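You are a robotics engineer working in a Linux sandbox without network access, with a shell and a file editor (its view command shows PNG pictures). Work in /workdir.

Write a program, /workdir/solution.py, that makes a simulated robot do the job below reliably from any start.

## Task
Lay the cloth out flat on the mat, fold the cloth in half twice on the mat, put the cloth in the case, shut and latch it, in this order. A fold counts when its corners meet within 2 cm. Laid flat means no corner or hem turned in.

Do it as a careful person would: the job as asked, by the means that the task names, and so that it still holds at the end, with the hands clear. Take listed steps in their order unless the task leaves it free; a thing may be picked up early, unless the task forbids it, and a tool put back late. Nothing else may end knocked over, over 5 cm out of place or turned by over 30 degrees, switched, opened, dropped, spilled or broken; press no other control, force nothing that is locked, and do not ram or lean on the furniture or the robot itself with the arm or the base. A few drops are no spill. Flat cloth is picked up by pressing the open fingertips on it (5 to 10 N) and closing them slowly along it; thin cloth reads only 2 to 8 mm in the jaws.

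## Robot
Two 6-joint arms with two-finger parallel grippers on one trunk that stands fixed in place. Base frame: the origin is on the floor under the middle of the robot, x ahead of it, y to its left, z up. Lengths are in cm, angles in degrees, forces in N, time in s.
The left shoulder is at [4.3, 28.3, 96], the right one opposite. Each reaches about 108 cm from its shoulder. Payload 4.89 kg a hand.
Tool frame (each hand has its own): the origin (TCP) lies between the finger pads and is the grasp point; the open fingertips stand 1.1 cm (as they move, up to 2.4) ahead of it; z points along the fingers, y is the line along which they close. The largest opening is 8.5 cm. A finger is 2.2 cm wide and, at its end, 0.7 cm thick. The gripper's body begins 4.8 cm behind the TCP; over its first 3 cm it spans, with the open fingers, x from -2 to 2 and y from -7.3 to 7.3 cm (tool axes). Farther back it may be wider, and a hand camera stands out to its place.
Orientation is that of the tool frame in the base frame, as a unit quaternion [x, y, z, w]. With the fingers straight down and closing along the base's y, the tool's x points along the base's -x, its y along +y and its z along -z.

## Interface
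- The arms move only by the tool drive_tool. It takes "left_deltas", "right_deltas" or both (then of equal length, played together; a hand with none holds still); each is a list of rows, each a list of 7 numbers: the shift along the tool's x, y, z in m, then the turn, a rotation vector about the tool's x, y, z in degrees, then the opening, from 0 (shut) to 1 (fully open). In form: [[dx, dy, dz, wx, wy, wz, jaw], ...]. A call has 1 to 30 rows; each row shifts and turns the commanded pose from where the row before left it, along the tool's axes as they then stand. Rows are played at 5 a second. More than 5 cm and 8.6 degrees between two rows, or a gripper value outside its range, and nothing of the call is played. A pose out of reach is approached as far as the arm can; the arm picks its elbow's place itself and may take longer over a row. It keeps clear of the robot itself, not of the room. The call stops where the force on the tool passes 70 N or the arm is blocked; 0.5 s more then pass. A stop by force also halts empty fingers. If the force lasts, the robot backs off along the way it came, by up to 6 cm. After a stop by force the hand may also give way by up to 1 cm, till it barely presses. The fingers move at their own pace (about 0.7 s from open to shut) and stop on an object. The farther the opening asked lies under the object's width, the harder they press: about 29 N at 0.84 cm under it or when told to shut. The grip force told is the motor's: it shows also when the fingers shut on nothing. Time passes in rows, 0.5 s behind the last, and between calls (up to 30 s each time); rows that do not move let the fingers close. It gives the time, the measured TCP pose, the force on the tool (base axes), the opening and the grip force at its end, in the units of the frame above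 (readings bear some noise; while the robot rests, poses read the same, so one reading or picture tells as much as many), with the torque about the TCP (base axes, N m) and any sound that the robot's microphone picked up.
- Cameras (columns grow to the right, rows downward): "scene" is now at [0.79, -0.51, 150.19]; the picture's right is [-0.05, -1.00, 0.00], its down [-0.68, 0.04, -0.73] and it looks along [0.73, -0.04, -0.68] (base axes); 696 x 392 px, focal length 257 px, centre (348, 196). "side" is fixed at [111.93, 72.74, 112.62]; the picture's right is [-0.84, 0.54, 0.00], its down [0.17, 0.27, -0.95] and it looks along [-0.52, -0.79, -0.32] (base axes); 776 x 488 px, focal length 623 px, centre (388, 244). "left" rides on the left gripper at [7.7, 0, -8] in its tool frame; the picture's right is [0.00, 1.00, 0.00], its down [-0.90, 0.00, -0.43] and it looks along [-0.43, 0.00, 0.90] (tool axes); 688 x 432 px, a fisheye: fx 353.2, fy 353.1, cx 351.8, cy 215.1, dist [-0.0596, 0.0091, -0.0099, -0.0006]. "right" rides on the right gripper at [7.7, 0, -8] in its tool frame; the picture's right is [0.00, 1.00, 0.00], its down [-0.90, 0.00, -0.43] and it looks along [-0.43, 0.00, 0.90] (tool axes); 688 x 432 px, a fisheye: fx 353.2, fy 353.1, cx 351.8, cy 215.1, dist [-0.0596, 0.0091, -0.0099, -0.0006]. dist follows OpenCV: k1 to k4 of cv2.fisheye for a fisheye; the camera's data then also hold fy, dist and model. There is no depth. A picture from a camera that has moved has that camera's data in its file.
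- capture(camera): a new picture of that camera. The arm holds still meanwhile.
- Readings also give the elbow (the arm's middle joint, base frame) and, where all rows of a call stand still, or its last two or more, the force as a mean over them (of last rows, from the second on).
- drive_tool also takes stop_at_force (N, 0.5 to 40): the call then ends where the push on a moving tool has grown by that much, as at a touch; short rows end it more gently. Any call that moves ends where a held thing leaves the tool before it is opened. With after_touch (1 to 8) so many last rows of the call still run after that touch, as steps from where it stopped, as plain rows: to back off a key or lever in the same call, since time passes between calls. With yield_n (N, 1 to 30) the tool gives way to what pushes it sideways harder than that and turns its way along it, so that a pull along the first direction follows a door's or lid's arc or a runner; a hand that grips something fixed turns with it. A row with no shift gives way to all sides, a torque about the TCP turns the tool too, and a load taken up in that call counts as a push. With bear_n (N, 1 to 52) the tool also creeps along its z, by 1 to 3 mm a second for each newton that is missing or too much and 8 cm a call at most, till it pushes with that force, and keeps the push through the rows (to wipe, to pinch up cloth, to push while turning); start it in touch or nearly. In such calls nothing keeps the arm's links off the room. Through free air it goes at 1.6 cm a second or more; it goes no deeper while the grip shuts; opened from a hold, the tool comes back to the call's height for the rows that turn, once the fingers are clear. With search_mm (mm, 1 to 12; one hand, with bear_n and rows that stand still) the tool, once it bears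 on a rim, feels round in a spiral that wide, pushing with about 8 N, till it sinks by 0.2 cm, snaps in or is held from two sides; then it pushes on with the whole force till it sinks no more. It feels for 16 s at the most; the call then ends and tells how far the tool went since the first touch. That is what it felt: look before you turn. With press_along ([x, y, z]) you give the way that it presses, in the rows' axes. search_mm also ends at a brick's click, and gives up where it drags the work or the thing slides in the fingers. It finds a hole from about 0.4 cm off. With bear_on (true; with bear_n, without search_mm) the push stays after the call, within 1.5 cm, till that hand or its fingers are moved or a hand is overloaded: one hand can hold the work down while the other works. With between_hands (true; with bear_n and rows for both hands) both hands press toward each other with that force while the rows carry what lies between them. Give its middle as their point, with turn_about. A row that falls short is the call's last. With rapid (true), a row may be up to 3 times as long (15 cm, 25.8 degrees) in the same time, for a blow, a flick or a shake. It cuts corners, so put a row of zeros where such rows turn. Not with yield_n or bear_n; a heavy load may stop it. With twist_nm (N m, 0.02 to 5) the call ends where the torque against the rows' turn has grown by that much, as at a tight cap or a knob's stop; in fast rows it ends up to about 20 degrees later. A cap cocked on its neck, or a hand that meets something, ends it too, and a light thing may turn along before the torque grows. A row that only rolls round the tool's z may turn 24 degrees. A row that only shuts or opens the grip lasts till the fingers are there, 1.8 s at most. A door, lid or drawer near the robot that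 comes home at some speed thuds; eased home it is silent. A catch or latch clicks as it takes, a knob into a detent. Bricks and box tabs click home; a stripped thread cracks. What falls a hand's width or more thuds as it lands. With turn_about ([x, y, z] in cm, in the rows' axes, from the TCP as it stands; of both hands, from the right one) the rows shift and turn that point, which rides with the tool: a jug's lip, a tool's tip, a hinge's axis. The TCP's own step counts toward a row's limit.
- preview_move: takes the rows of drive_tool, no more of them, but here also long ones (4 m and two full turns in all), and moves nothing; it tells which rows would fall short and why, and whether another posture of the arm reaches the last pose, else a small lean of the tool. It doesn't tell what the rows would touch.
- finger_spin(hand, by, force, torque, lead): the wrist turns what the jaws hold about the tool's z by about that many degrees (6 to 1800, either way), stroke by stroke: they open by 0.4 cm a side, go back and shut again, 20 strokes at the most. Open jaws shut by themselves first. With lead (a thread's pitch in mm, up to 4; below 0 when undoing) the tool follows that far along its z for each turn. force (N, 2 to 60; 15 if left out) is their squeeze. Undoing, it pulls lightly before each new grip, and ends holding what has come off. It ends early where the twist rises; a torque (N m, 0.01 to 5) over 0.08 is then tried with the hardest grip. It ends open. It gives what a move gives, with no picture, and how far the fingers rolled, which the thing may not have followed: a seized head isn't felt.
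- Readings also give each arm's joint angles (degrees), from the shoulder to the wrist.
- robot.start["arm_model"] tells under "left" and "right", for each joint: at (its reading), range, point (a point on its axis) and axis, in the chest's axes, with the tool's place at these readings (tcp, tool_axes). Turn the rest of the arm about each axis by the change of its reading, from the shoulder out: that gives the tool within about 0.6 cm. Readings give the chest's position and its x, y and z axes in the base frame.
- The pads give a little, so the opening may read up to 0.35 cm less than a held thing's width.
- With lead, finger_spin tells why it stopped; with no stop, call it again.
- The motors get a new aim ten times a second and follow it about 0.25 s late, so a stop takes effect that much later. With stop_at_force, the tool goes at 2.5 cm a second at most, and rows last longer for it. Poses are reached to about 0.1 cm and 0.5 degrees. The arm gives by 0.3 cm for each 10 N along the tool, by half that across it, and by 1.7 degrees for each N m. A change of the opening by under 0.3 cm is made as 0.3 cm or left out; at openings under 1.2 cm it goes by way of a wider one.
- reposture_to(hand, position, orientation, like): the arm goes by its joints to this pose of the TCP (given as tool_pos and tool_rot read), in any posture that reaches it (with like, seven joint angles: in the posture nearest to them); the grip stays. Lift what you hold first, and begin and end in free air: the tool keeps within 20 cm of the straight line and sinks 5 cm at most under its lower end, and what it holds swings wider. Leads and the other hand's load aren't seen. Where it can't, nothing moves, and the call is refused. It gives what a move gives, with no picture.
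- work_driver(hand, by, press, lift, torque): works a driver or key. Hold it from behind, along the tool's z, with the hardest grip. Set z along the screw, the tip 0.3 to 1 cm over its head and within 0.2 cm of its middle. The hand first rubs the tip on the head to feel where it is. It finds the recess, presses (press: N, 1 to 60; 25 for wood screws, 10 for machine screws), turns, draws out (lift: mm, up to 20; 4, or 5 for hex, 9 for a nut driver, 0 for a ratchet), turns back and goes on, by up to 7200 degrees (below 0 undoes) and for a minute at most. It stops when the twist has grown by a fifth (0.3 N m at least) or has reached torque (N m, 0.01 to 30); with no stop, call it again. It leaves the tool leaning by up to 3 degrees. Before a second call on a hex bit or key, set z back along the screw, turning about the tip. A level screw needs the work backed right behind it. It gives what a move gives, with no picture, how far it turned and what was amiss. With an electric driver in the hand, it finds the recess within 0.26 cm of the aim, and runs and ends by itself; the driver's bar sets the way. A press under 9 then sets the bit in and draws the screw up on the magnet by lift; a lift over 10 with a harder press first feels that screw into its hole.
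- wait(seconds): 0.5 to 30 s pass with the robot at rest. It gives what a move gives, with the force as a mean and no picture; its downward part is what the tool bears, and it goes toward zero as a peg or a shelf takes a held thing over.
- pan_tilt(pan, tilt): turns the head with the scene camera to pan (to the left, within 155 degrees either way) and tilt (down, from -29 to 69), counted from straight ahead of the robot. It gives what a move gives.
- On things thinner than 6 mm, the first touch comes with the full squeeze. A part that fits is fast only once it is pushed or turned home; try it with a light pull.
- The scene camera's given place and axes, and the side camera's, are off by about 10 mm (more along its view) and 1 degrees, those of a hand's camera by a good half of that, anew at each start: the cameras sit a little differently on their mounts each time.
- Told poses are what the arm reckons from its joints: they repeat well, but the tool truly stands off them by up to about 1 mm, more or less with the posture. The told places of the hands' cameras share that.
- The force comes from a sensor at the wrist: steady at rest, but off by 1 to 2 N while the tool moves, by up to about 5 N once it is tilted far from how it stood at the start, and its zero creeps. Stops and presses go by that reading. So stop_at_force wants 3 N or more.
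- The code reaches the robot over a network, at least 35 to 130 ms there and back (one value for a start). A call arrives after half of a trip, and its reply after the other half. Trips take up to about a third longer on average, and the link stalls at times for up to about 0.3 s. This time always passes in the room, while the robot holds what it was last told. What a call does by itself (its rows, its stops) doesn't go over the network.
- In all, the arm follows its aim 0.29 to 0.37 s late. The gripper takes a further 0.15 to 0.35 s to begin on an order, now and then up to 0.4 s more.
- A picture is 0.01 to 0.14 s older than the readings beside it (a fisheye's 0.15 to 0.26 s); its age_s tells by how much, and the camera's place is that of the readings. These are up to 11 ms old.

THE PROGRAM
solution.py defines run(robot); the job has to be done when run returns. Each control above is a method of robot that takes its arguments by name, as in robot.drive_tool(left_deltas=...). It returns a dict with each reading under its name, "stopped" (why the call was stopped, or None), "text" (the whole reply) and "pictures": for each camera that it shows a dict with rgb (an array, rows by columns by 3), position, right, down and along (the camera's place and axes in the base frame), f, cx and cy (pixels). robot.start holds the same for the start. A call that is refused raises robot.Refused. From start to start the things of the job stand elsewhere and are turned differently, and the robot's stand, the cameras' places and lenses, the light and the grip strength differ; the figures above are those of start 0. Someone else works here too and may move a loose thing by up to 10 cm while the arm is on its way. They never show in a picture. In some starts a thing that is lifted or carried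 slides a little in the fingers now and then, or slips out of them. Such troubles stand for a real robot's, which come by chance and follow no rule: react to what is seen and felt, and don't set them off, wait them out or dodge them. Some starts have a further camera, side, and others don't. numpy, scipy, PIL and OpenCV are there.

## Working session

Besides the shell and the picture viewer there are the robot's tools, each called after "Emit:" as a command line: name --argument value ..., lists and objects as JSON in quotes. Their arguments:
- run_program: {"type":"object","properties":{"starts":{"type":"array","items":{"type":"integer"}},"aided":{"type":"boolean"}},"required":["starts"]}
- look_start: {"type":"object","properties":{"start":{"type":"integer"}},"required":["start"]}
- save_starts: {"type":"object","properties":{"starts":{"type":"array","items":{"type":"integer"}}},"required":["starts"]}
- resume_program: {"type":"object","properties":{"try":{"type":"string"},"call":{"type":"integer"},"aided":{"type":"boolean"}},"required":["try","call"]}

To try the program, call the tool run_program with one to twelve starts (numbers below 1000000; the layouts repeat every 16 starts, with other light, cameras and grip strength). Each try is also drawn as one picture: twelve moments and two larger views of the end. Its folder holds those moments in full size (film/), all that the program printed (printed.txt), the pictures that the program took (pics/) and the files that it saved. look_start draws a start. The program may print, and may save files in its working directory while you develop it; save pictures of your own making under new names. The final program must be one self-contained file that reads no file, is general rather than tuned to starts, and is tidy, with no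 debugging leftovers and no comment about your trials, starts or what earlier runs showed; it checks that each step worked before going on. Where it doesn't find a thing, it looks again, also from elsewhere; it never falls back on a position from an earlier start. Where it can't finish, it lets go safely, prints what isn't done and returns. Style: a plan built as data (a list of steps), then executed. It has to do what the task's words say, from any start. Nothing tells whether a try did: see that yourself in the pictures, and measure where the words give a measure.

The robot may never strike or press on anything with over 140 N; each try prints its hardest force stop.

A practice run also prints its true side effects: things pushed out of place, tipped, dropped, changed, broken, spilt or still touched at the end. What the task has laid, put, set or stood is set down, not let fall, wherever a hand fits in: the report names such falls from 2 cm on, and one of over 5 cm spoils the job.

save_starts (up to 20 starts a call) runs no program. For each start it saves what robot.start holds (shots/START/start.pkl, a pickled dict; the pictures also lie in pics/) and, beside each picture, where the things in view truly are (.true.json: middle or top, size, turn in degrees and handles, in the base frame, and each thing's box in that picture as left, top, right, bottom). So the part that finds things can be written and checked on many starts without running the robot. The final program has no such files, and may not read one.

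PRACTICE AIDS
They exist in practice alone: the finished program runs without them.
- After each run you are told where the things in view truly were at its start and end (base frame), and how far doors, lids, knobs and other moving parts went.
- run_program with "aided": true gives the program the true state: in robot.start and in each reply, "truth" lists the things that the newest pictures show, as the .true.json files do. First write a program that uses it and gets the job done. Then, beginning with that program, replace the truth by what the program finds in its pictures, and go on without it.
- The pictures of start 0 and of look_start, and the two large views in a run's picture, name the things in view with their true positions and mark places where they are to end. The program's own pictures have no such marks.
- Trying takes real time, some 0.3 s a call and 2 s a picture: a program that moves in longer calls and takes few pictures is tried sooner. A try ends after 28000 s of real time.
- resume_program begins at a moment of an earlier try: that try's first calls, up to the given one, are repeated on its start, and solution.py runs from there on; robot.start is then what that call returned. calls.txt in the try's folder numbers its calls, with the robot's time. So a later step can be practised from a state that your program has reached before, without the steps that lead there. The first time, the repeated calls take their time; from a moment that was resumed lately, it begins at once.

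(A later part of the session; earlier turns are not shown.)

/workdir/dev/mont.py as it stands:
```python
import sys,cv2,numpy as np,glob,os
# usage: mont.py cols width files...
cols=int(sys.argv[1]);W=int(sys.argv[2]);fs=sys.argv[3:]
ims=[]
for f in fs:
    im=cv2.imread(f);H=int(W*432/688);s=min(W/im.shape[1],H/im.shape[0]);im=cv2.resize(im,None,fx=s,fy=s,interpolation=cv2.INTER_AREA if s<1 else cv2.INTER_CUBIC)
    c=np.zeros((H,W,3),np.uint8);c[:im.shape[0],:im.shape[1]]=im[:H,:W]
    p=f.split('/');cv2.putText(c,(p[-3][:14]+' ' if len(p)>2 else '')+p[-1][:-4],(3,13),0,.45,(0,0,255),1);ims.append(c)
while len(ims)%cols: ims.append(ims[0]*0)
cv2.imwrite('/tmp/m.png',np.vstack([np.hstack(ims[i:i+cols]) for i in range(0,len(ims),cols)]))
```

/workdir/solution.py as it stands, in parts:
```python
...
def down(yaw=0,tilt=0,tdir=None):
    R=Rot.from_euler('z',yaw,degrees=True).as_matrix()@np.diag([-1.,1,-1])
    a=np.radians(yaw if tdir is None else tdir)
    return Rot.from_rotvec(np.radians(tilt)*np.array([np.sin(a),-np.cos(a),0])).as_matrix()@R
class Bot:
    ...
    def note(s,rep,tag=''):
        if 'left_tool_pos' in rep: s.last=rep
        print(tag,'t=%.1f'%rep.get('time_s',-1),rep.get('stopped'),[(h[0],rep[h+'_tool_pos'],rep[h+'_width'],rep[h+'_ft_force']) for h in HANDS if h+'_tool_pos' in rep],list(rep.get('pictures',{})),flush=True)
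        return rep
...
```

View /tmp/m.png

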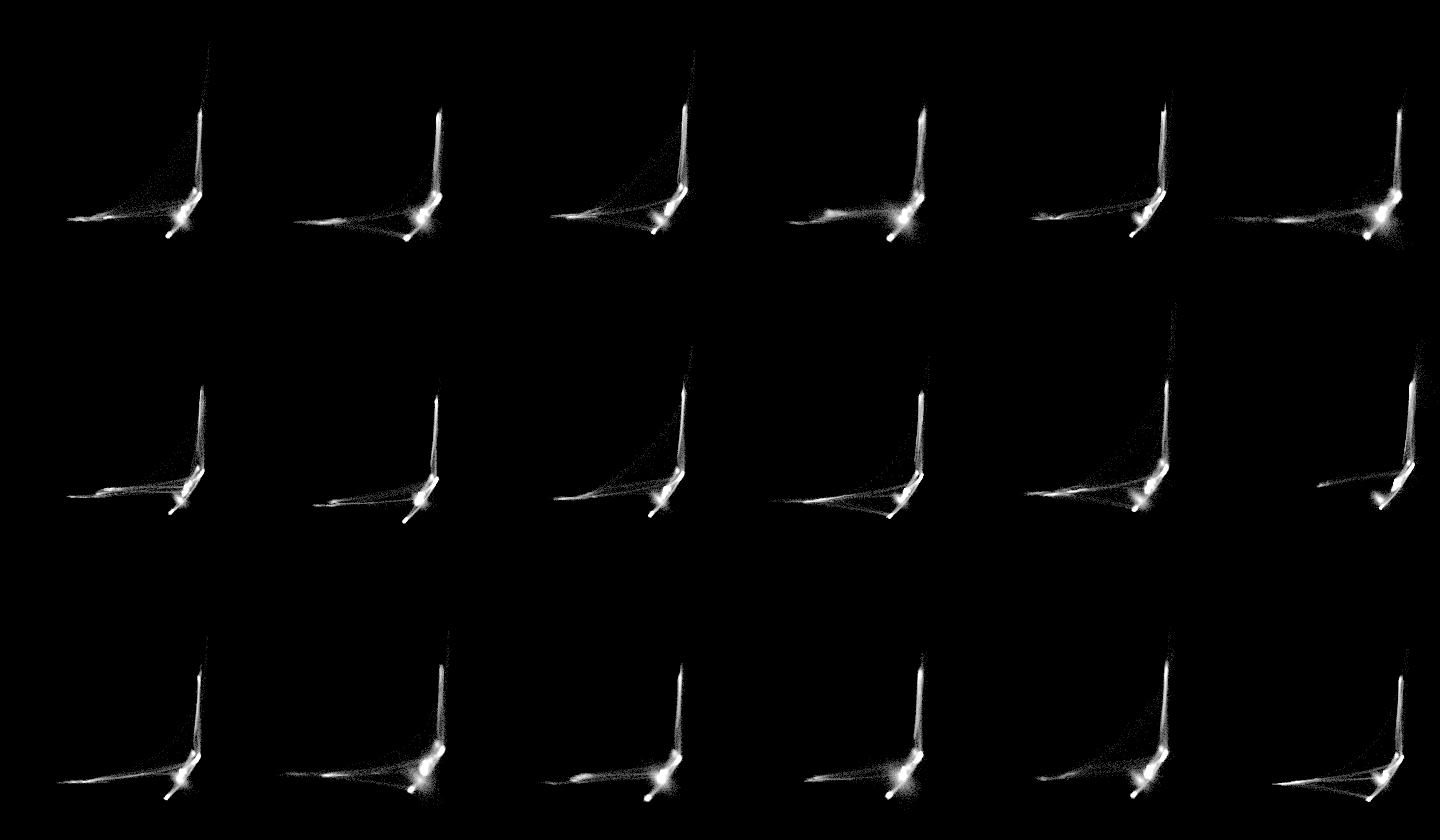

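```bash
cd /workdir/dev; cat > p1_geometry.py <<'E'
"""Spread a cloth on the mat, fold it twice, put it in the case, shut and latch the case.

Lengths are in cm and angles in degrees, in the robot's base frame.  A hand's pose is the
vector (x, y, z, yaw, lean_x, lean_y): the place of the shut fingertips, the heading of the
hand camera (the fingers close across it), and how far the fingers lean from straight down.
"""
from dataclasses import dataclass, replace

import cv2
import numpy as np
from scipy.optimize import least_squares
from scipy.spatial.transform import Rotation

HANDS = ("left", "right")
SIDE = {"left": 1, "right": -1}
OTHER = {"left": "right", "right": "left"}
FULL_OPENING = 8.5
TIP = 2.4                      # shut fingertips ahead of the TCP
ROW_TIME = 0.2
TABLE_GUESS = 74.0             # only for the first look; the height is then felt


class Trouble(Exception):
    """A step did not come out as it should."""


# ---------------------------------------------------------------- geometry

def unit(vector):
    vector = np.asarray(vector, float)
    return vector / max(np.linalg.norm(vector), 1e-9)


def heading(angle):
    return np.array([np.cos(np.radians(angle)), np.sin(np.radians(angle))])


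def bearing(vector):
    return float(np.degrees(np.arctan2(vector[1], vector[0])))


def wrap(angle, period=360.0):
    return (angle + period / 2) % period - period / 2


def across(vector):
    """The vector turned a quarter turn to the left."""
    return np.array([-vector[1], vector[0]])


def distance(a, b):
    return float(np.linalg.norm(np.asarray(a) - np.asarray(b)))


def pose(xy, z, yaw=0.0, lean=(0.0, 0.0)):
    return np.array([xy[0], xy[1], z, yaw, lean[0], lean[1]], float)


def shifted(hand_pose, x=0.0, y=0.0, z=0.0):
    return hand_pose + np.array([x, y, z, 0, 0, 0])


def at_height(hand_pose, z):
    return shifted(hand_pose, z=z - hand_pose[2])


def lean_matrix(lean):
    return Rotation.from_rotvec([lean[1], -lean[0], 0], degrees=True).as_matrix()


def tool_frame(hand_pose):
    """TCP and tool axes of a pose."""
    c, s = heading(hand_pose[3])
    axes = lean_matrix(hand_pose[4:]) @ np.array([[-c, -s, 0], [-s, c, 0], [0, 0, -1]])
    return hand_pose[:3] - TIP * axes[:, 2], axes


def pose_of(tcp, axes):
    along = axes[:, 2]
    lean = unit(along[:2]) * np.degrees(np.arccos(np.clip(-along[2], -1, 1)))
    upright = lean_matrix(lean).T @ axes
    tip = tcp + TIP * along
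    return pose(tip, tip[2], bearing(-upright[:, 0]), lean)


def segment_distances(points, a, b):
    share = np.clip((points - a) @ (b - a) / max((b - a) @ (b - a), 1e-9), 0, 1)
    return np.linalg.norm(points - a - share[:, None] * (b - a), axis=1)


def outside_hull(points, corners):
    """How far each point lies outside the corners' convex hull (negative inside)."""
    hull = corners[cv2.convexHull(corners.astype(np.float32), returnPoints=False)[:, 0]]
    edges = np.roll(hull, -1, axis=0) - hull
    normals = np.column_stack([edges[:, 1], -edges[:, 0]])
    normals /= np.maximum(np.linalg.norm(normals, axis=1, keepdims=True), 1e-9)
    return (points @ normals.T - (hull * normals).sum(axis=1)).max(axis=1)


class Arm:
    """Reach and bulk of one arm, worked out from the robot's own model."""

    def __init__(self, hand, start):
        model = start["arm_model"][hand]
        point, axis = np.array(model["point"]), np.array(model["axis"])
        self.side = SIDE[hand]
        self.base = point[0] + start["chest position"]
        self.upper = np.linalg.norm(np.cross(point[3] - point[1], axis[1]))
        self.fore = np.linalg.norm(np.cross(point[4] - point[3], axis[1]))
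        self.offset = abs((point[5] - point[0]) @ axis[1])
        self.wrist = abs((point[6] - point[5]) @ axis[5])
        self.tool = abs((model["tcp"] - point[5]) @ axis[6])

    def joints(self, hand_pose):
        """The arm's heading, and the crossing points of its last three axes."""
        tcp, axes = tool_frame(hand_pose)
        last = tcp - self.tool * axes[:, 2]
        out = (last - self.base)[:2]
        turn = bearing(out) + self.side * np.degrees(np.arcsin(self.offset / np.linalg.norm(out)))
        lateral = np.append(across(heading(turn)), 0)
        middle = last - self.wrist * unit(np.cross(axes[:, 2], lateral))
        return turn, middle + self.side * self.offset * lateral, middle, last

    def slack(self, hand_pose):
        """How much farther the arm could stretch."""
        return self.upper + self.fore - distance(self.joints(hand_pose)[1], self.base)

    def can_roll(self, hand_pose):
        return abs(hand_pose[3] - self.joints(hand_pose)[0]) < 160 and abs(hand_pose[3]) < 176

    def within_reach(self, hand_pose, way=None):
        """The pose, leant just enough to be reached: outward, or along the given way."""
        outward = unit(hand_pose[:2] - self.base[:2])
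        way = outward if way is None else way * np.sign(way @ outward or 1)
        leant = hand_pose.copy()
        for _ in range(55):
            if self.slack(leant) > 2.0:
                break
            leant[4:] += way
        return leant

    def clearance(self, hand_pose, points):
        """Least gap between the points and the arm, from the elbow to the gripper's body."""
        turn, first, middle, last = self.joints(hand_pose)
        tcp, axes = tool_frame(hand_pose)
        span = min(distance(first, self.base), self.upper + self.fore - 0.01)
        line = unit(first - self.base)
        part = (span ** 2 + self.upper ** 2 - self.fore ** 2) / (2 * span)
        upward = unit(np.array([0, 0, 1]) - line[2] * line)
        elbow = self.base + part * line + np.sqrt(self.upper ** 2 - part ** 2) * upward
        capsules = [
            (elbow, first, 4.5),
            (first + 2.5 * unit(first - middle), middle, 4.3),
            (middle + 2.5 * unit(middle - last), last, 4.3),
            (last - 2.5 * axes[:, 2], tcp - 12 * axes[:, 2], 4.3),
            (tcp + axes @ (0, -4, -7.5), tcp + axes @ (0, 4, -7.5), 2.8),
            (tcp + axes @ (4, 0, -12), tcp + axes @ (8.5, 0, -9.5), 2.8),
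        ]
        return min(segment_distances(points, a, b).min() - radius for a, b, radius in capsules)


E
cat > p2_motion.py <<'E'
# ---------------------------------------------------------------- motion

class Hands:
    """Both hands: their latest readings and their moves."""

    def __init__(self, robot):
        self.robot = robot
        self.reading = robot.start
        self.arm = {hand: Arm(hand, robot.start) for hand in HANDS}
        self.opening = {hand: min(self.width(hand), FULL_OPENING) for hand in HANDS}

    def frame(self, hand):
        return (np.array(self.reading[hand + "_tool_pos"], float),
                Rotation.from_quat(self.reading[hand + "_tool_rot"]).as_matrix())

    def pose(self, hand):
        return pose_of(*self.frame(hand))

    def width(self, hand):
        return self.reading[hand + "_width"]

    def force(self, hand):
        return np.array(self.reading.get(hand + "_mean force", self.reading[hand + "_ft_force"]))

    def holds(self, hand):
        return self.opening[hand] == 0 and self.width(hand) > 0.06

    def wait(self, seconds=0.5):
        self.reading = self.robot.wait(seconds=seconds)

    def play(self, tracks, openings=None, **options):
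        """Drive the hands through equally long lists of poses; tell why that stopped, if it did."""
        rows = {}
        for hand, track in tracks.items():
            widths = np.broadcast_to((openings or self.opening).get(hand, self.opening[hand]), len(track))
            tcp, axes = self.frame(hand)
            rows[hand] = []
            for step, width in zip(track, widths):
                new_tcp, new_axes = tool_frame(step)
                turn = Rotation.from_matrix(axes.T @ new_axes).as_rotvec(degrees=True)
                row = [*(axes.T @ (new_tcp - tcp) / 100), *turn, width / FULL_OPENING]
                rows[hand].append([float(value) for value in row])
                tcp, axes = new_tcp, new_axes
            self.opening[hand] = float(widths[-1])
        for first in range(0, len(track), 30):
            deltas = {hand + "_deltas": part[first:first + 30] for hand, part in rows.items()}
            self.reading = self.robot.drive_tool(**deltas, **options)
            DBG.drive(self, options)  #DBG
            if self.reading["stopped"]:
                return self.reading["stopped"]
        return None

    def trace(self, routes, speed=18.0, openings=None, **options):
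        """Move smoothly from where the hands are through their routes (as many poses each)."""
        knots = {hand: np.array([self.pose(hand), *route]) for hand, route in routes.items()}
        legs = 1e-3
        for route in knots.values():
            steps = np.diff(route, axis=0)
            turn = np.abs(steps[:, 3]) + np.linalg.norm(steps[:, 4:], axis=1)
            legs = np.maximum(legs, np.maximum(np.linalg.norm(steps[:, :3], axis=1) / speed, turn / 36))
        times = np.concatenate([[0], np.cumsum(legs)])
        count = int(np.ceil(times[-1] / ROW_TIME))
        pace = np.array([0.35, 0.7] + [1] * (count - 2) + [0.7, 0.35] if count > 2 else [1] * count)
        moments = np.cumsum(pace) / pace.sum() * times[-1]
        tracks = {hand: np.column_stack([np.interp(moments, times, column) for column in route.T])
                  for hand, route in knots.items()}
        return self.play(tracks, openings, **options)

    def go(self, routes, speed=18.0, openings=None):
        """Move through free air, leaning where the reach needs it, and make sure of arriving."""
        routes = {hand: [self.arm[hand].within_reach(step) for step in np.atleast_2d(route)]
                  for hand, route in routes.items()}
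        stopped = self.trace(routes, speed, openings)
        for hand, route in routes.items():
            if stopped or distance(self.pose(hand)[:3], route[-1][:3]) > 1.5:
                raise Trouble(f"the {hand} hand did not get through ({stopped or 'fell short'})")

    def set_opening(self, openings):
        self.play({hand: [self.pose(hand)] for hand in openings}, openings)

    def touch(self, hand, target, force=4.0):
        """Creep toward the target until something is felt; tell whether it was."""
        return self.trace({hand: [target]}, speed=2.5, stop_at_force=force) is not None


E
cat > p3_vision.py <<'E'
# ---------------------------------------------------------------- pictures

UNSEEN, OTHER_THING, TABLE, MAT, YELLOW, TEAL = range(6)


def chroma(rgb):
    """Red and blue against green as log ratios, and the brightness."""
    light = cv2.GaussianBlur(np.asarray(rgb, np.float32), (0, 0), 0.8) + 6
    ratios = np.log(light[..., ::2] / light[..., 1:2])
    return ratios, light.max(axis=2)


def colour_cast(rgb):
    """How a camera tints the brown table top."""
    ratios, brightness = chroma(rgb)
    samples = ratios[brightness > 45]
    brown = np.array([0.19, -0.23])
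    centre = brown
    for radius in (0.14, 0.1, 0.07, 0.05):
        near = samples[np.linalg.norm(samples - centre, axis=1) < radius]
        centre = np.median(near, axis=0) if len(near) > 300 else centre
    return centre - brown


def classify(rgb, cast):
    ratios, brightness = chroma(rgb)
    red, blue = np.moveaxis(ratios - cast, 2, 0)
    kinds = np.full(red.shape, OTHER_THING, np.uint8)
    lit = brightness > 28
    kinds[lit & (red - blue > 0.25) & (red > 0.08)] = TABLE
    kinds[lit & (blue - red > 0.12) & (blue > 0.06)] = MAT
    kinds[lit & (red < -0.42) & (blue < 0.14)] = TEAL
    kinds[lit & (blue < -0.5) & (red > -0.15) & (red < 0.1 - 0.45 * blue)] = YELLOW
    return kinds


def grown(mask, cells):
    disc = cv2.getStructuringElement(cv2.MORPH_ELLIPSE, (2 * cells + 1,) * 2)
    return cv2.dilate(mask.astype(np.uint8), disc) > 0


def largest_patch(mask):
    count, labels, stats, _ = cv2.connectedComponentsWithStats(mask.astype(np.uint8))
    if count < 2:
        return np.zeros(mask.shape, bool)
    return labels == 1 + np.argmax(stats[1:, cv2.CC_STAT_AREA])


def outline(mask):
    """The outer boundary of the largest patch, as (row, column) pairs."""
    contours, _ = cv2.findContours(mask.astype(np.uint8), cv2.RETR_EXTERNAL, cv2.CHAIN_APPROX_NONE)
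    if not contours:
        return np.zeros((0, 2), int)
    return max(contours, key=cv2.contourArea)[:, 0, ::-1]


class Grid:
    """A window of square cells on the table; rows run along x and columns along y."""

    def __init__(self, centre, size, cell):
        self.cell = cell
        self.origin = np.asarray(centre[:2]) - np.asarray(size) / 2
        shape = np.round(np.broadcast_to(size, 2) / cell).astype(int)
        self.points = self.place(np.moveaxis(np.indices(shape), 0, 2))

    def place(self, cells):
        return self.origin + np.asarray(cells) * self.cell


class View:
    """A picture, with the kind of thing in each pixel and the camera's corrected place."""

    def __init__(self, camera, picture, cast, tool_axes=None):
        self.camera, self.picture, self.tool_axes = camera, picture, tool_axes
        self.kinds = classify(picture["rgb"], cast)
        self.focal = np.array([picture["f"], picture.get("fy", picture["f"])])
        self.middle = np.array([picture["cx"], picture["cy"]])
        self.fisheye = np.array(picture["dist"]) if picture.get("model") == "fisheye" else None
        self.mount(np.zeros(6))

    def mount(self, error):
        """Correct for a hand camera's shift and turn on its mount."""
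        self.position = np.array(self.picture["position"], float)
        self.axes = np.column_stack([self.picture[name] for name in ("right", "down", "along")])
        if self.tool_axes is not None:
            self.position += self.tool_axes @ error[:3]
            self.axes = self.axes @ Rotation.from_rotvec(error[3:], degrees=True).as_matrix()

    def pixels(self, points):
        local = (points - self.position) @ self.axes
        radius = np.maximum(np.linalg.norm(local[..., :2], axis=-1), 1e-9)
        angle = np.minimum(np.arctan2(radius, local[..., 2]), 1.25)
        if self.fisheye is None:
            reach = np.tan(angle)
        else:
            reach = angle * np.polyval([*self.fisheye[::-1], 1], angle ** 2)
        return self.middle + self.focal * local[..., :2] * (reach / radius)[..., None]

    def rays(self, pixels):
        flat = (np.asarray(pixels, float) - self.middle) / self.focal
        if self.fisheye is not None:
            flat = cv2.fisheye.undistortPoints(flat[None], np.eye(3), self.fisheye)[0]
        return np.column_stack([flat, np.ones(len(flat))]) @ self.axes.T

    def shadow(self, rays, z):
        """Where rays from the camera meet the level z."""
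        return self.position[:2] + rays[:, :2] * ((z - self.position[2]) / rays[:, 2])[:, None]

    def from_above(self, grid, z, layer=None):
        """What the camera sees in each cell of a grid at level z."""
        points = np.dstack([grid.points, np.full(grid.points.shape[:2], z)])
        where = self.pixels(points).astype(np.float32)
        return cv2.remap(self.kinds if layer is None else layer, where, None, cv2.INTER_NEAREST)


class Eyes:
    """The cameras, with what has been learnt of their tint and their mounts."""

    def __init__(self, robot, hands):
        self.robot, self.hands = robot, hands
        self.cast = {}
        self.error = {camera: np.zeros(6) for camera in (*HANDS, "scene")}

    def look(self, *cameras):
        self.hands.wait()
        views = []
        for camera in cameras:
            picture = self.robot.capture(camera=camera)["pictures"][camera]
            if camera not in self.cast:
                self.cast[camera] = colour_cast(picture["rgb"])
            tool_axes = self.hands.frame(camera)[1] if camera in HANDS else None
            views.append(View(camera, picture, self.cast[camera], tool_axes))
            views[-1].mount(self.error[camera])
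            DBG.view(views[-1])  #DBG
        return views


# ---------------------------------------------------------------- the mat

@dataclass
class Mat:
    centre: np.ndarray
    yaw: float
    size: np.ndarray
    z: float

    def local(self, points):
        ahead = heading(self.yaw)
        return (points - self.centre) @ np.column_stack([ahead, across(ahead)])

    def place(self, x, y):
        ahead = heading(self.yaw)
        return self.centre + x * ahead + y * across(ahead)

    def overhang(self, points):
        return (np.abs(self.local(points)) - self.size / 2).max(axis=-1)


def spot_mat(view):
    """The mat's rough place in the head camera's picture, or None."""
    grid = Grid((88, 0), (70, 160), 0.5)
    blue = view.from_above(grid, TABLE_GUESS) == MAT
    blue = largest_patch(cv2.morphologyEx(blue.astype(np.uint8), cv2.MORPH_OPEN, np.ones((5, 5))))
    if blue.sum() * grid.cell ** 2 < 350:
        return None
    centre, size, yaw = cv2.minAreaRect(grid.points[blue].astype(np.float32))
    return Mat(np.array(centre), wrap(yaw, 90), np.full(2, max(size)), TABLE_GUESS)


def mat_edge_pixels(view, mat):
    """Pixels on the boundary between the mat and the bare table."""
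    ratios, _ = chroma(view.picture["rgb"])
    blueness = ratios[..., 1] - ratios[..., 0]
    is_mat, is_table = view.kinds == MAT, view.kinds == TABLE
    if not is_mat.any() or not is_table.any():
        return np.zeros((0, 2))
    level = (np.median(blueness[is_mat]) + np.median(blueness[is_table])) / 2
    bluer = blueness > level
    solid = [~grown(~mask, 2) for mask in (is_mat, is_table, view.kinds == OTHER_THING)]
    edge = bluer & grown(~bluer, 1) & grown(solid[0], 5) & grown(solid[1], 6)
    edge &= ~grown(solid[2] | (view.kinds >= YELLOW), 6)
    pixels = np.argwhere(edge)[::3, ::-1].astype(float)
    if len(pixels):
        pixels = pixels[np.abs(mat.overhang(view.shadow(view.rays(pixels), mat.z))) < 6]
    return pixels


def calibrate(views, mat):
    """Fit the mat and both hand cameras' mount errors to the mat's edges in many views."""
    edges = [(view, mat_edge_pixels(view, mat)) for view in views]
    edges = [(view, pixels) for view, pixels in edges if len(pixels) > 30]
    if any(sum(view.camera == hand for view, _ in edges) < 3 for hand in HANDS):
        raise Trouble("the mat's edges do not show in enough pictures")

    def unpack(values):
        return Mat(values[:2], values[2], values[3:5], mat.z), dict(zip(HANDS, values[5:].reshape(2, 6)))

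    def misfit(values):
        fitted, errors = unpack(values)
        gaps = [0.3 * values[5:]]
        for view, pixels in edges:
            view.mount(errors[view.camera])
            gaps.append(fitted.overhang(view.shadow(view.rays(pixels), mat.z)))
        return np.concatenate(gaps)

    values = np.concatenate([mat.centre, [mat.yaw], mat.size, np.zeros(12)])
    for scale in (1.0, 0.15):
        fit = least_squares(misfit, values, loss="cauchy", f_scale=scale, max_nfev=25)
        values = fit.x
    DBG.log("calib", np.round(values, 2), "med", np.round(np.median(np.abs(fit.fun)), 3), [len(p) for _, p in edges])  #DBG
    if np.median(np.abs(fit.fun)) > 0.2:
        raise Trouble("the pictures of the mat do not agree")
    return unpack(values)


# ---------------------------------------------------------------- the case

CASE_HALF = 9.3                # half the outer width of the square box
CASE_HEIGHT = 5.8
HINGE_BACK = 9.5               # hinge axis behind the box's middle
LID_LENGTH = 18.9
LID_OPEN = 112.0
LATCH_FRONT = 9.9              # latch pivot ahead of the box's middle
LATCH_HEIGHT = 3.8
LATCH_LENGTH = 2.5
LATCH_OPEN = 75.0


@dataclass
class Case:
    centre: np.ndarray
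    yaw: float                 # the way that its latch faces
    z: float
    lid: float = LID_OPEN

    def place(self, front, left=0.0, up=0.0):
        ahead = heading(self.yaw)
        return np.append(self.centre + front * ahead + left * across(ahead), self.z + up)

    def on_lid(self, out, left=0.0, above=0.0, angle=None):
        """A point so far out from the hinge and so far off the lid's outer face."""
        c, s = heading(self.lid if angle is None else angle)
        return self.place(out * c - above * s - HINGE_BACK, left, CASE_HEIGHT + out * s + above * c)

    def box_corners(self):
        return np.array([self.place(a * CASE_HALF, b * CASE_HALF, up)
                         for a in (-1, 1) for b in (-1, 1) for up in (0, CASE_HEIGHT)])

    def lid_corners(self):
        return np.array([self.on_lid(out, side * CASE_HALF, above)
                         for out in (0, LID_LENGTH) for side in (-1, 1) for above in (0, 0.25)])

    def surface(self):
        """Points all over the lid and the rim, to keep the arms clear of."""
        steps = np.linspace(-CASE_HALF, CASE_HALF, 9)
        lid = [self.on_lid(out, left) for out in np.linspace(0, LID_LENGTH + 1, 9) for left in steps]
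        rim = [self.place(*pair, CASE_HEIGHT) for step in steps for end in (-CASE_HALF, CASE_HALF)
               for pair in ((step, end), (end, step))]
        return np.array(lid + rim)


def case_outline(view):
    """Rays to the case's outline, but for the stretches where something hides it."""
    teal = largest_patch(cv2.morphologyEx((view.kinds == TEAL).astype(np.uint8), cv2.MORPH_CLOSE, np.ones((7, 7))))
    cells = outline(teal)[::3]
    dark = np.asarray(view.picture["rgb"]).max(axis=2) < 62
    hidden = (view.kinds == YELLOW) | ~grown(~(dark & (view.kinds == OTHER_THING)), 2)
    hidden[[0, -1]] = hidden[:, [0, -1]] = True
    cells = cells[~grown(hidden, 7)[tuple(cells.T)]]
    rays = view.rays(cells[:, ::-1]) if len(cells) > 20 else np.zeros((0, 3))
    return rays[rays[:, 2] < -0.3 * np.linalg.norm(rays, axis=1)]


def fit_case(views, guesses, free_lid=False):
    """The case whose outline suits the views best, and the share of outline that it explains."""
    outlines = [(view, case_outline(view)) for view in views]
    outlines = [(view, rays) for view, rays in outlines if len(rays) > 20]
    if not outlines:
        return guesses[0], 0.0

    def unpack(values, guess):
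        return replace(guess, centre=values[:2], yaw=values[2], lid=values[3] if free_lid else guess.lid)

    def misfit(values, guess):
        case = unpack(values, guess)
        parts = case.box_corners(), case.lid_corners()
        gaps = []
        for view, rays in outlines:
            points = view.shadow(rays, case.z)
            gap = np.min([outside_hull(points, view.shadow(part - view.position, case.z)) for part in parts], axis=0)
            gaps.append(gap * rays[:, 2] / np.linalg.norm(rays, axis=1))
        return np.concatenate(gaps)

    def refine(guess, scale):
        values = [*guess.centre, guess.yaw] + [guess.lid] * free_lid
        fit = least_squares(misfit, values, args=(guess,), loss="cauchy", f_scale=scale, max_nfev=15,
                            x_scale=[1, 1, 4, 4][:len(values)])
        return unpack(fit.x, guess), float(np.mean(np.abs(fit.fun) < 0.5))

    return max((refine(refine(guess, 2.0)[0], 0.3) for guess in guesses), key=lambda result: result[1])


def spot_case(view, z):
    """The rough middle of the case in the head camera's picture, or None."""
    grid = Grid((88, 0), (70, 180), 0.5)
    teal = largest_patch(view.from_above(grid, z + CASE_HEIGHT / 2) == TEAL)
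    if teal.sum() * grid.cell ** 2 < 80:
        return None
    points = grid.points[teal]
    span = np.linalg.norm(points - view.position[:2], axis=1)
    return points[span < span.min() + 22].mean(axis=0)


E
cat > dbg.py <<'E'
import os, pickle, time
np.set_printoptions(precision=2, suppress=True, linewidth=200)
class _Debug:
    def __init__(s): s.f=None; s.n=0; s.views=[]; s.t=0; s.truth={}; s.t0=time.time(); s.calls=0
    def log(s,*a):
        if s.f is None: s.f=open('log.txt','w')
        print('[%d %.0fs]'%(s.calls,s.t),*a,file=s.f,flush=True)
    def drive(s,h,opt):
        r=h.reading; s.t=r['time_s']
        extra=[l for l in r['text'].split('\n') if any(w in l for w in ('sound','heard','click','thud','short'))]
        s.log('  drive',opt or '',' | '.join('%s %s w%.2f F%s'%(k[0],np.round(h.pose(k),1),h.width(k),np.round(h.force(k),1)) for k in HANDS),(r['stopped'] or '')[:90],extra or '')
    def view(s,v):
        s.log('  view',v.camera,len(s.views)); s.views.append(v)
        if len(s.views)>12: s.views[-13]=None
        pickle.dump((v.camera,v.picture,v.tool_axes,v.position,v.axes,dict(s.truth)),open('view%03d.pkl'%(len(s.views)-1),'wb')) if s.keep else None
    keep=False
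    def wrap(s,robot):
        class W:
            def __getattr__(w,k):
                a=getattr(robot,k)
                if k in('start','Refused'): return a
                def f(**kw):
                    r=a(**kw); s.calls+=1
                    for t in r.get('truth') or []: s.truth.setdefault(t['name'],{}).update(t)
                    return r
                return f
        for t in robot.start.get('truth') or []: s.truth.setdefault(t['name'],{}).update(t)
        return W()
    def cloth(s,tag=''):
        t=s.truth.get('cloth')
        if t: s.log('TRUE cloth',tag,t['own_corners'],'open',t['lies_open'],'top',t['top_z'])
    def save(s,name,img):
        s.n+=1; cv2.imwrite('d%03d_%s.jpg'%(s.n,name),img); s.log('  saved d%03d_%s'%(s.n,name))
    def top(s,name,grid,z,views,marks=(),lines=()):
        ims=[]
        for v in views:
            im=v.from_above(grid,z,np.ascontiguousarray(v.picture['rgb'][:,:,::-1]))
            px=lambda p:tuple(int(round(x)) for x in ((np.asarray(p[:2])-grid.origin)/grid.cell)[::-1])
            for l in lines: cv2.polylines(im,[np.array([px(p) for p in l])],True,(255,255,255),1)
            t=s.truth.get('cloth')
            if t:
                for p in t['own_corners']: cv2.circle(im,px(p),4,(0,255,0),1)
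            for p in marks: cv2.drawMarker(im,px(p),(0,0,255),cv2.MARKER_CROSS,9,1)
            ims.append(im[::-1,::-1])
        s.save(name,np.hstack(ims))
    def state(s,job,name):
        d={k:v for k,v in job.__dict__.items() if k not in('robot','hands','eyes')}
        for k in('mat','case','home'):
            if d.get(k) is not None: d[k]=dict(d[k].__dict__)
        pickle.dump(dict(d=d,cast=job.eyes.cast,error=job.eyes.error,model=job.robot.start['arm_model'],opening=job.hands.opening,calls=s.calls),open('state_%s.pkl'%name,'wb')); s.log('STATE',name)
    def load(s,robot,path):
        st=pickle.load(open(path,'rb')); robot.start['arm_model']=st['model']; s.calls=st['calls']
        if 'left_tool_pos' not in robot.start: robot.start.update(robot.wait(seconds=.5))
        job=Job(robot); job.__dict__.update(st['d'])
        for k,c in(('mat',Mat),('case',Case),('home',Case)):
            if st['d'].get(k) is not None: setattr(job,k,c(**st['d'][k]))
        job.eyes.cast,job.eyes.error=st['cast'],st['error']; job.hands.opening=st['opening']
        return job
DBG=_Debug()


E
cat > p4_survey.py <<'E'
# ---------------------------------------------------------------- the job

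class Job:
    """The robot and what it knows of the table."""

    def __init__(self, robot):
        self.robot = robot
        self.hands = Hands(robot)
        self.eyes = Eyes(robot, self.hands)
        self.mat = None
        self.case = None
        self.home = None       # where the case belongs
        self.side = 26.0       # the cloth's side, measured once it lies flat

    @property
    def safe_z(self):
        """A height at which the fingertips pass over the open lid."""
        return (self.mat.z if self.mat else TABLE_GUESS) + 29

    def rise(self, *hands, z=None):
        z = z or self.safe_z
        low = {hand: at_height(self.hands.pose(hand), z) for hand in hands if self.hands.pose(hand)[2] < z - 0.5}
        if low:
            self.hands.go(low)

    def travel(self, goals, openings=None):
        """Bring hands to their goals by way of the safe height."""
        routes = {hand: [at_height(self.hands.pose(hand), max(self.hands.pose(hand)[2], self.safe_z)),
                         at_height(goal, max(goal[2], self.safe_z)), goal] for hand, goal in goals.items()}
        self.hands.go(routes, openings=openings)

    def rest_pose(self, hand):
        return pose((52, 36 * SIDE[hand]), self.safe_z + 6)

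    def rest(self, *hands):
        self.travel({hand: self.rest_pose(hand) for hand in hands})

    def view_pose(self, point, height, yaw=0.0, lean=0.0):
        """A pose from which a point on the table shows in the part of the picture free of fingers."""
        back = (height + 10) * np.tan(np.radians(13 + lean)) - 7.7
        return pose(point - back * heading(yaw), self.mat.z + height, yaw, lean * heading(yaw))


def head_views(job):
    """Pictures of the head camera, each in another direction."""
    for pan, tilt in ((0, 42), (-20, 45), (20, 45), (0, 55)):
        job.robot.pan_tilt(pan=pan, tilt=tilt)
        yield job.eyes.look("scene")[0]


def survey_mat(job):
    """Find the mat, feel its height and calibrate the hand cameras on it."""
    hands = job.hands
    job.travel({hand: job.rest_pose(hand) for hand in HANDS}, dict.fromkeys(HANDS, FULL_OPENING))
    job.mat = next(filter(None, map(spot_mat, head_views(job))), None)
    if job.mat is None:
        raise Trouble("the mat is nowhere to be seen")
    views = []
    for hand in HANDS:
        for height, yaw, lean in ((40, 0, 0), (33, -75, 12), (30, 45, -5), (29, -25, 25)):
            job.travel({hand: job.view_pose(job.mat.centre, height, yaw * SIDE[hand], lean)})
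            views += job.eyes.look(hand)
        job.rest(hand)

    grid = Grid(job.mat.centre, 24, 0.5)
    bare = views[0].from_above(grid, job.mat.z) == MAT
    room = np.minimum(cv2.distanceTransform(bare.astype(np.uint8), cv2.DIST_L2, 3) * grid.cell, 12)
    room -= 0.1 * np.linalg.norm(grid.points - job.mat.place(-8, 8), axis=2)
    spot = grid.place(np.unravel_index(np.argmax(room), room.shape))
    job.travel({"left": pose(spot, job.mat.z + 3)}, {"left": 1.5})
    if not hands.touch("left", pose(spot, job.mat.z - 4)):
        raise Trouble("the mat was not felt")
    job.mat.z = hands.pose("left")[2]
    job.travel({"left": job.rest_pose("left")}, {"left": FULL_OPENING})
    job.mat, errors = calibrate(views, job.mat)
    job.eyes.error.update(errors)


def find_case(job, free_lid=False):
    """Look at the case from two sides with the right hand's camera; search anew if it has gone."""
    def look_near(point):
        views = []
        for sideways, yaw in ((9, -25), (-7, 20)):
            job.travel({"right": job.view_pose(point + (0, sideways), 44, yaw, 4)}, {"right": FULL_OPENING})
            views += job.eyes.look("right")
        return views

    def places():
        if job.case:
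            yield job.case.centre
        job.rest(*HANDS)
        for view in head_views(job):
            yield spot_case(view, job.mat.z)

    for point in places():
        if point is None:
            continue
        views = look_near(point)
        case, share = fit_case(views, [job.case], free_lid) if job.case else (None, 0)
        if share < 0.7:
            lids = (LID_OPEN, 50, 0) if free_lid else (LID_OPEN,)
            guesses = [Case(point, yaw, job.mat.z - 0.1, lid) for yaw in range(0, 360, 45) for lid in lids]
            case, share = fit_case(views, guesses, free_lid)
        DBG.log("case", case, round(share, 2), "TRUE", DBG.truth.get("case"), DBG.truth.get("case lid", {}).get("now"))  #DBG
        if share > 0.6:
            job.case = case
            return views
    raise Trouble("the case is nowhere to be seen")


E
cat > build.py <<'E'
import sys,glob,os
os.chdir('/workdir/dev')
final=sys.argv[1]=='final'
parts=sorted(glob.glob('p[0-9]_*.py'))
src=[open(p).read() for p in parts]
if final:
    out=''.join(l for l in ''.join(src).splitlines(True) if '#DBG' not in l).rstrip()+'\n'
    assert 'DBG' not in out
else:
    out=src[0]+open('dbg.py').read()+''.join(src[1:])+'\n'+(open(sys.argv[1]).read() if sys.argv[1]!='lib' else '')
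compile(out,'s','exec')
open('/workdir/dev/lib.py' if sys.argv[1]=='lib' else '/workdir/solution.py','w').write(out)
E
cat > e3.py <<'E'
def run(robot):
    robot=DBG.wrap(robot); DBG.keep=True
    job=Job(robot); survey_mat(job); DBG.log(job.mat,DBG.truth['mat'])
    find_case(job)
    T=DBG.truth['case']; a=heading(T['yaw']-90)
    c=np.array(T['top'][:2]) if 'top' in T else np.array(T['centre'][:2])-.4*a
    print('mat',job.mat.centre-DBG.truth['mat']['top'][:2],round(job.mat.z,2),job.mat.size,'case',job.case.centre-c,round(wrap(job.case.yaw-T['yaw']+90),1),'t',DBG.t,round(time.time()-DBG.t0))
E
python3 build.py e3.py
```

```text
(no output)
```

Emit:
run_program --starts '[2,5,7,11]' --aided true

```text
start 2: the program ran to its end; ended at 76 s after 43 calls; force stops 0; side effects: none; picture: runs/005_start2/film.png
truly, at the start (base frame, cm): cloth middle [73.5, 21.9, 75.6], its own corners [[80.3, 26.1, 74.1], [75.7, 18.3, 74.1], [64.1, 17.6, 74.1], [77.9, 20.1, 75.5]], 25% lying open; mat top [81.0, -10.0, 74.2], turned -90.0 degrees; case top [84.8, -30.7, 74.6], turned 68.0 degrees; case lid middle [72.5, -26.1, 88.9], turned to 112.0 degrees (shut 0.0, open 112.0); case middle [85.2, -30.9, 77.1], turned 68.0 degrees
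truly, at the end (base frame, cm): cloth middle [73.5, 21.9, 75.6], its own corners [[80.3, 26.1, 74.1], [75.7, 18.3, 74.1], [64.1, 17.6, 74.1], [77.9, 20.1, 75.5]], 25% lying open; mat top [81.0, -10.0, 74.2], turned -90.0 degrees; case top [84.8, -30.7, 74.6], turned 68.0 degrees; case lid middle [72.5, -26.1, 88.9], turned to 112.0 degrees (shut 0.0, open 112.0); case latch middle [95.3, -34.9, 78.5], turned to 75.0 degrees (shut 0.0, open 75.0)
truly, parts that move: case lid turns from 0 (shut) to 112 (open) degrees: 112 at the start, 112 to 112 on the way, 112 at the end; case latch turns from 0 (shut) to 75 (open) degrees: 75 at the start, 75 to 75 on the way, 75 at the end
mat [-0.13 -0.  ] 74.3 [34.89 34.9 ] case [-0.08  0.06] 0.5 t 75.2 61

start 5: the program crashed; ended at 13 s after 13 calls; force stops 0; side effects: none; picture: runs/005_start5/film.png
truly, at the start (base frame, cm): cloth middle [83.2, 34.0, 75.6], its own corners [[90.8, 39.0, 74.1], [88.7, 31.2, 74.1], [74.1, 25.0, 74.1], [86.0, 38.8, 79.0]], 30% lying open; mat top [86.0, 0.0, 74.2], turned -90.0 degrees; case top [76.9, -27.3, 74.5], turned 7.0 degrees; case lid middle [75.2, -14.4, 88.9], turned to 112.0 degrees (shut 0.0, open 112.0); case middle [77.0, -27.8, 77.0], turned 7.0 degrees
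truly, at the end (base frame, cm): cloth middle [83.2, 34.0, 75.6], its own corners [[90.8, 39.0, 74.1], [88.7, 31.2, 74.1], [74.1, 25.0, 74.1], [86.0, 38.8, 79.0]], 30% lying open; mat top [86.0, 0.0, 74.2], turned -90.0 degrees; case top [76.9, -27.3, 74.5], turned 7.0 degrees; case lid middle [75.2, -14.4, 88.9], turned to 112.0 degrees (shut 0.0, open 112.0); case latch middle [78.4, -38.6, 78.4], turned to 75.0 degrees (shut 0.0, open 75.0); case middle [77.0, -27.8, 77.0], turned 7.0 degrees
truly, parts that move: case lid turns from 0 (shut) to 112 (open) degrees: 112 at the start, 112 to 112 on the way, 112 at the end; case latch turns from 0 (shut) to 75 (open) degrees: 75 at the start, 75 to 75 on the way, 75 at the end
Traceback (most recent call last):
  File "solution.py", line 734, in run
    job=Job(robot); survey_mat(job); DBG.log(job.mat,DBG.truth['mat'])
                    ~~~~~~~~~~^^^^^
  File "solution.py", line 677, in survey_mat
    raise Trouble("the mat is nowhere to be seen")
<run_path>.Trouble: the mat is nowhere to be seen

start 7: the program crashed; ended at 61 s after 32 calls; force stops 0; side effects: none; picture: runs/005_start7/film.png
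truly, at the start (base frame, cm): cloth middle [82.1, 11.6, 75.6], its own corners [[91.9, 13.5, 74.1], [85.8, 6.4, 74.1], [71.3, 10.8, 74.1], [83.2, 19.0, 76.7]], 27% lying open; mat top [81.0, -20.0, 74.2], turned -90.0 degrees; case top [74.4, -42.7, 74.5], turned -4.0 degrees; case lid middle [75.3, -29.7, 89.0], turned to 112.0 degrees (shut 0.0, open 112.0); case middle [74.4, -43.2, 77.0], turned -4.0 degrees; case latch middle [73.7, -54.0, 78.4], turned to 75.0 degrees (shut 0.0, open 75.0)
truly, at the end (base frame, cm): cloth middle [82.1, 11.6, 75.6], its own corners [[91.9, 13.5, 74.1], [85.8, 6.4, 74.1], [71.3, 10.8, 74.1], [83.2, 19.0, 76.7]], 27% lying open; mat top [81.0, -20.0, 74.2], turned -90.0 degrees; case top [74.4, -42.7, 74.5], turned -4.0 degrees; case lid middle [75.3, -29.7, 89.0], turned to 112.0 degrees (shut 0.0, open 112.0); case middle [74.4, -43.2, 77.0], turned -4.0 degrees; case latch middle [73.7, -54.0, 78.4], turned to 75.0 degrees (shut 0.0, open 75.0)
truly, parts that move: case lid turns from 0 (shut) to 112 (open) degrees: 112 at the start, 112 to 112 on the way, 112 at the end; case latch turns from 0 (shut) to 75 (open) degrees: 75 at the start, 75 to 75 on the way, 75 at the end
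Traceback (most recent call last):
  File "solution.py", line 734, in run
    job=Job(robot); survey_mat(job); DBG.log(job.mat,DBG.truth['mat'])
                    ~~~~~~~~~~^^^^^
  File "solution.py", line 692, in survey_mat
    raise Trouble("the mat was not felt")
<run_path>.Trouble: the mat was not felt

start 11: the program ran to its end; ended at 79 s after 43 calls; force stops 0; side effects: none; picture: runs/005_start11/film.png
truly, at the start (base frame, cm): cloth middle [75.0, 27.9, 76.1], its own corners [[82.7, 29.2, 74.1], [76.8, 21.7, 74.1], [63.8, 25.1, 74.1], [79.9, 31.3, 76.6]], 25% lying open; mat top [81.0, -10.0, 74.2], turned -90.0 degrees; case top [81.8, -32.0, 74.5], turned -122.0 degrees; case latch middle [72.2, -26.1, 78.6], turned to 75.0 degrees (shut 0.0, open 75.0); case middle [81.4, -31.8, 77.0], turned -122.0 degrees; case lid middle [93.0, -39.1, 88.7], turned to 112.0 degrees (shut 0.0, open 112.0)
truly, at the end (base frame, cm): cloth middle [75.0, 27.9, 76.1], its own corners [[82.7, 29.2, 74.1], [76.8, 21.7, 74.1], [63.8, 25.1, 74.1], [79.9, 31.3, 76.6]], 25% lying open; mat top [81.0, -10.0, 74.2], turned -90.0 degrees; case top [81.8, -32.0, 74.5], turned -122.0 degrees; case lid middle [93.0, -39.1, 88.7], turned to 112.0 degrees (shut 0.0, open 112.0)
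truly, parts that move: case latch turns from 0 (shut) to 75 (open) degrees: 75 at the start, 75 to 75 on the way, 75 at the end; case lid turns from 0 (shut) to 112 (open) degrees: 112 at the start, 112 to 112 on the way, 112 at the end
mat [-0.06 -0.1 ] 74.38 [34.91 34.92] case [ 0.22 -0.03] -0.5 t 77.0 65
```

```bash
cd /workdir/runs; grep -h -E "calib|case C" 004*/log.txt | cut -c1-330
```

```text
grep: 004*/log.txt: No such file or directory
```

```bash
cd /workdir/runs; grep -h -E "calib|case C" 005*/log.txt | cut -c1-200; tail -3 005_start7/log.txt | cut -c1-250; python3 ../dev/mont.py 4 460 005_start5/pics/00[2-9]_scene.png 005_start7/pics/0[1-9]*.png 005_start2/pics/0[45]*.png
```

```text
[33 67s] calib [ 80.94 -10.1    0.12  34.91  34.92  -0.41   0.47   1.27  -1.21   0.12   0.28   0.53  -0.28  -0.5   -0.61   0.64   0.1 ] med 0.044 [131, 204, 199, 219, 155, 216, 153, 206]
[43 77s] case Case(centre=array([ 82.02, -32.03]), yaw=np.float64(147.489022665373), z=np.float64(74.2848479558447), lid=112.0) 0.89 TRUE {'name': 'case', 'top': [81.8, -32.0, 74.5], 'size': [18.0, 18
[33 65s] calib [ 80.87 -10.    -0.16  34.89  34.9    0.5    0.32  -0.27  -0.48   0.44   0.1    0.09   0.37  -0.29  -0.37  -0.25   0.41] med 0.041 [59, 122, 125, 89, 63, 95, 59, 68]
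[43 75s] case Case(centre=array([ 84.72, -30.64]), yaw=np.float64(-21.522064535701332), z=np.float64(74.20469938989852), lid=112.0) 0.87 TRUE {'name': 'case', 'top': [84.8, -30.7, 74.6], 'size': [18.0
[30 53s]   drive  l [ 52.1  36.1 109.1  -0.3   0.1  -0. ] w8.51 F[ 0.3 -0.2  0.4] | r [ 52.  -36.  109.    0.2  -0.    0.1] w8.51 F[ 0.3 -0.7  0.1]  
[31 59s]   drive  l [88.3 -9.8 76.9 -0.  13.6 -8.3] w1.54 F[ 1.  -1.   0.6] | r [ 52.  -36.  109.    0.2  -0.    0.1] w8.51 F[ 0.  -0.4 -0.4]  
[32 61s]   drive {'stop_at_force': 4.0} l [88.2 -9.9 74.4 -0.   8.9 -5.5] w1.54 F[ 0.8 -0.7  2.2] | r [ 52.  -36.  109.    0.2  -0.    0.1] w8.51 F[-0.5 -0.1  0.1]  ['left hand out of reach, approached as far as the arm can: row 7 (row 7: joint 3 at 
```

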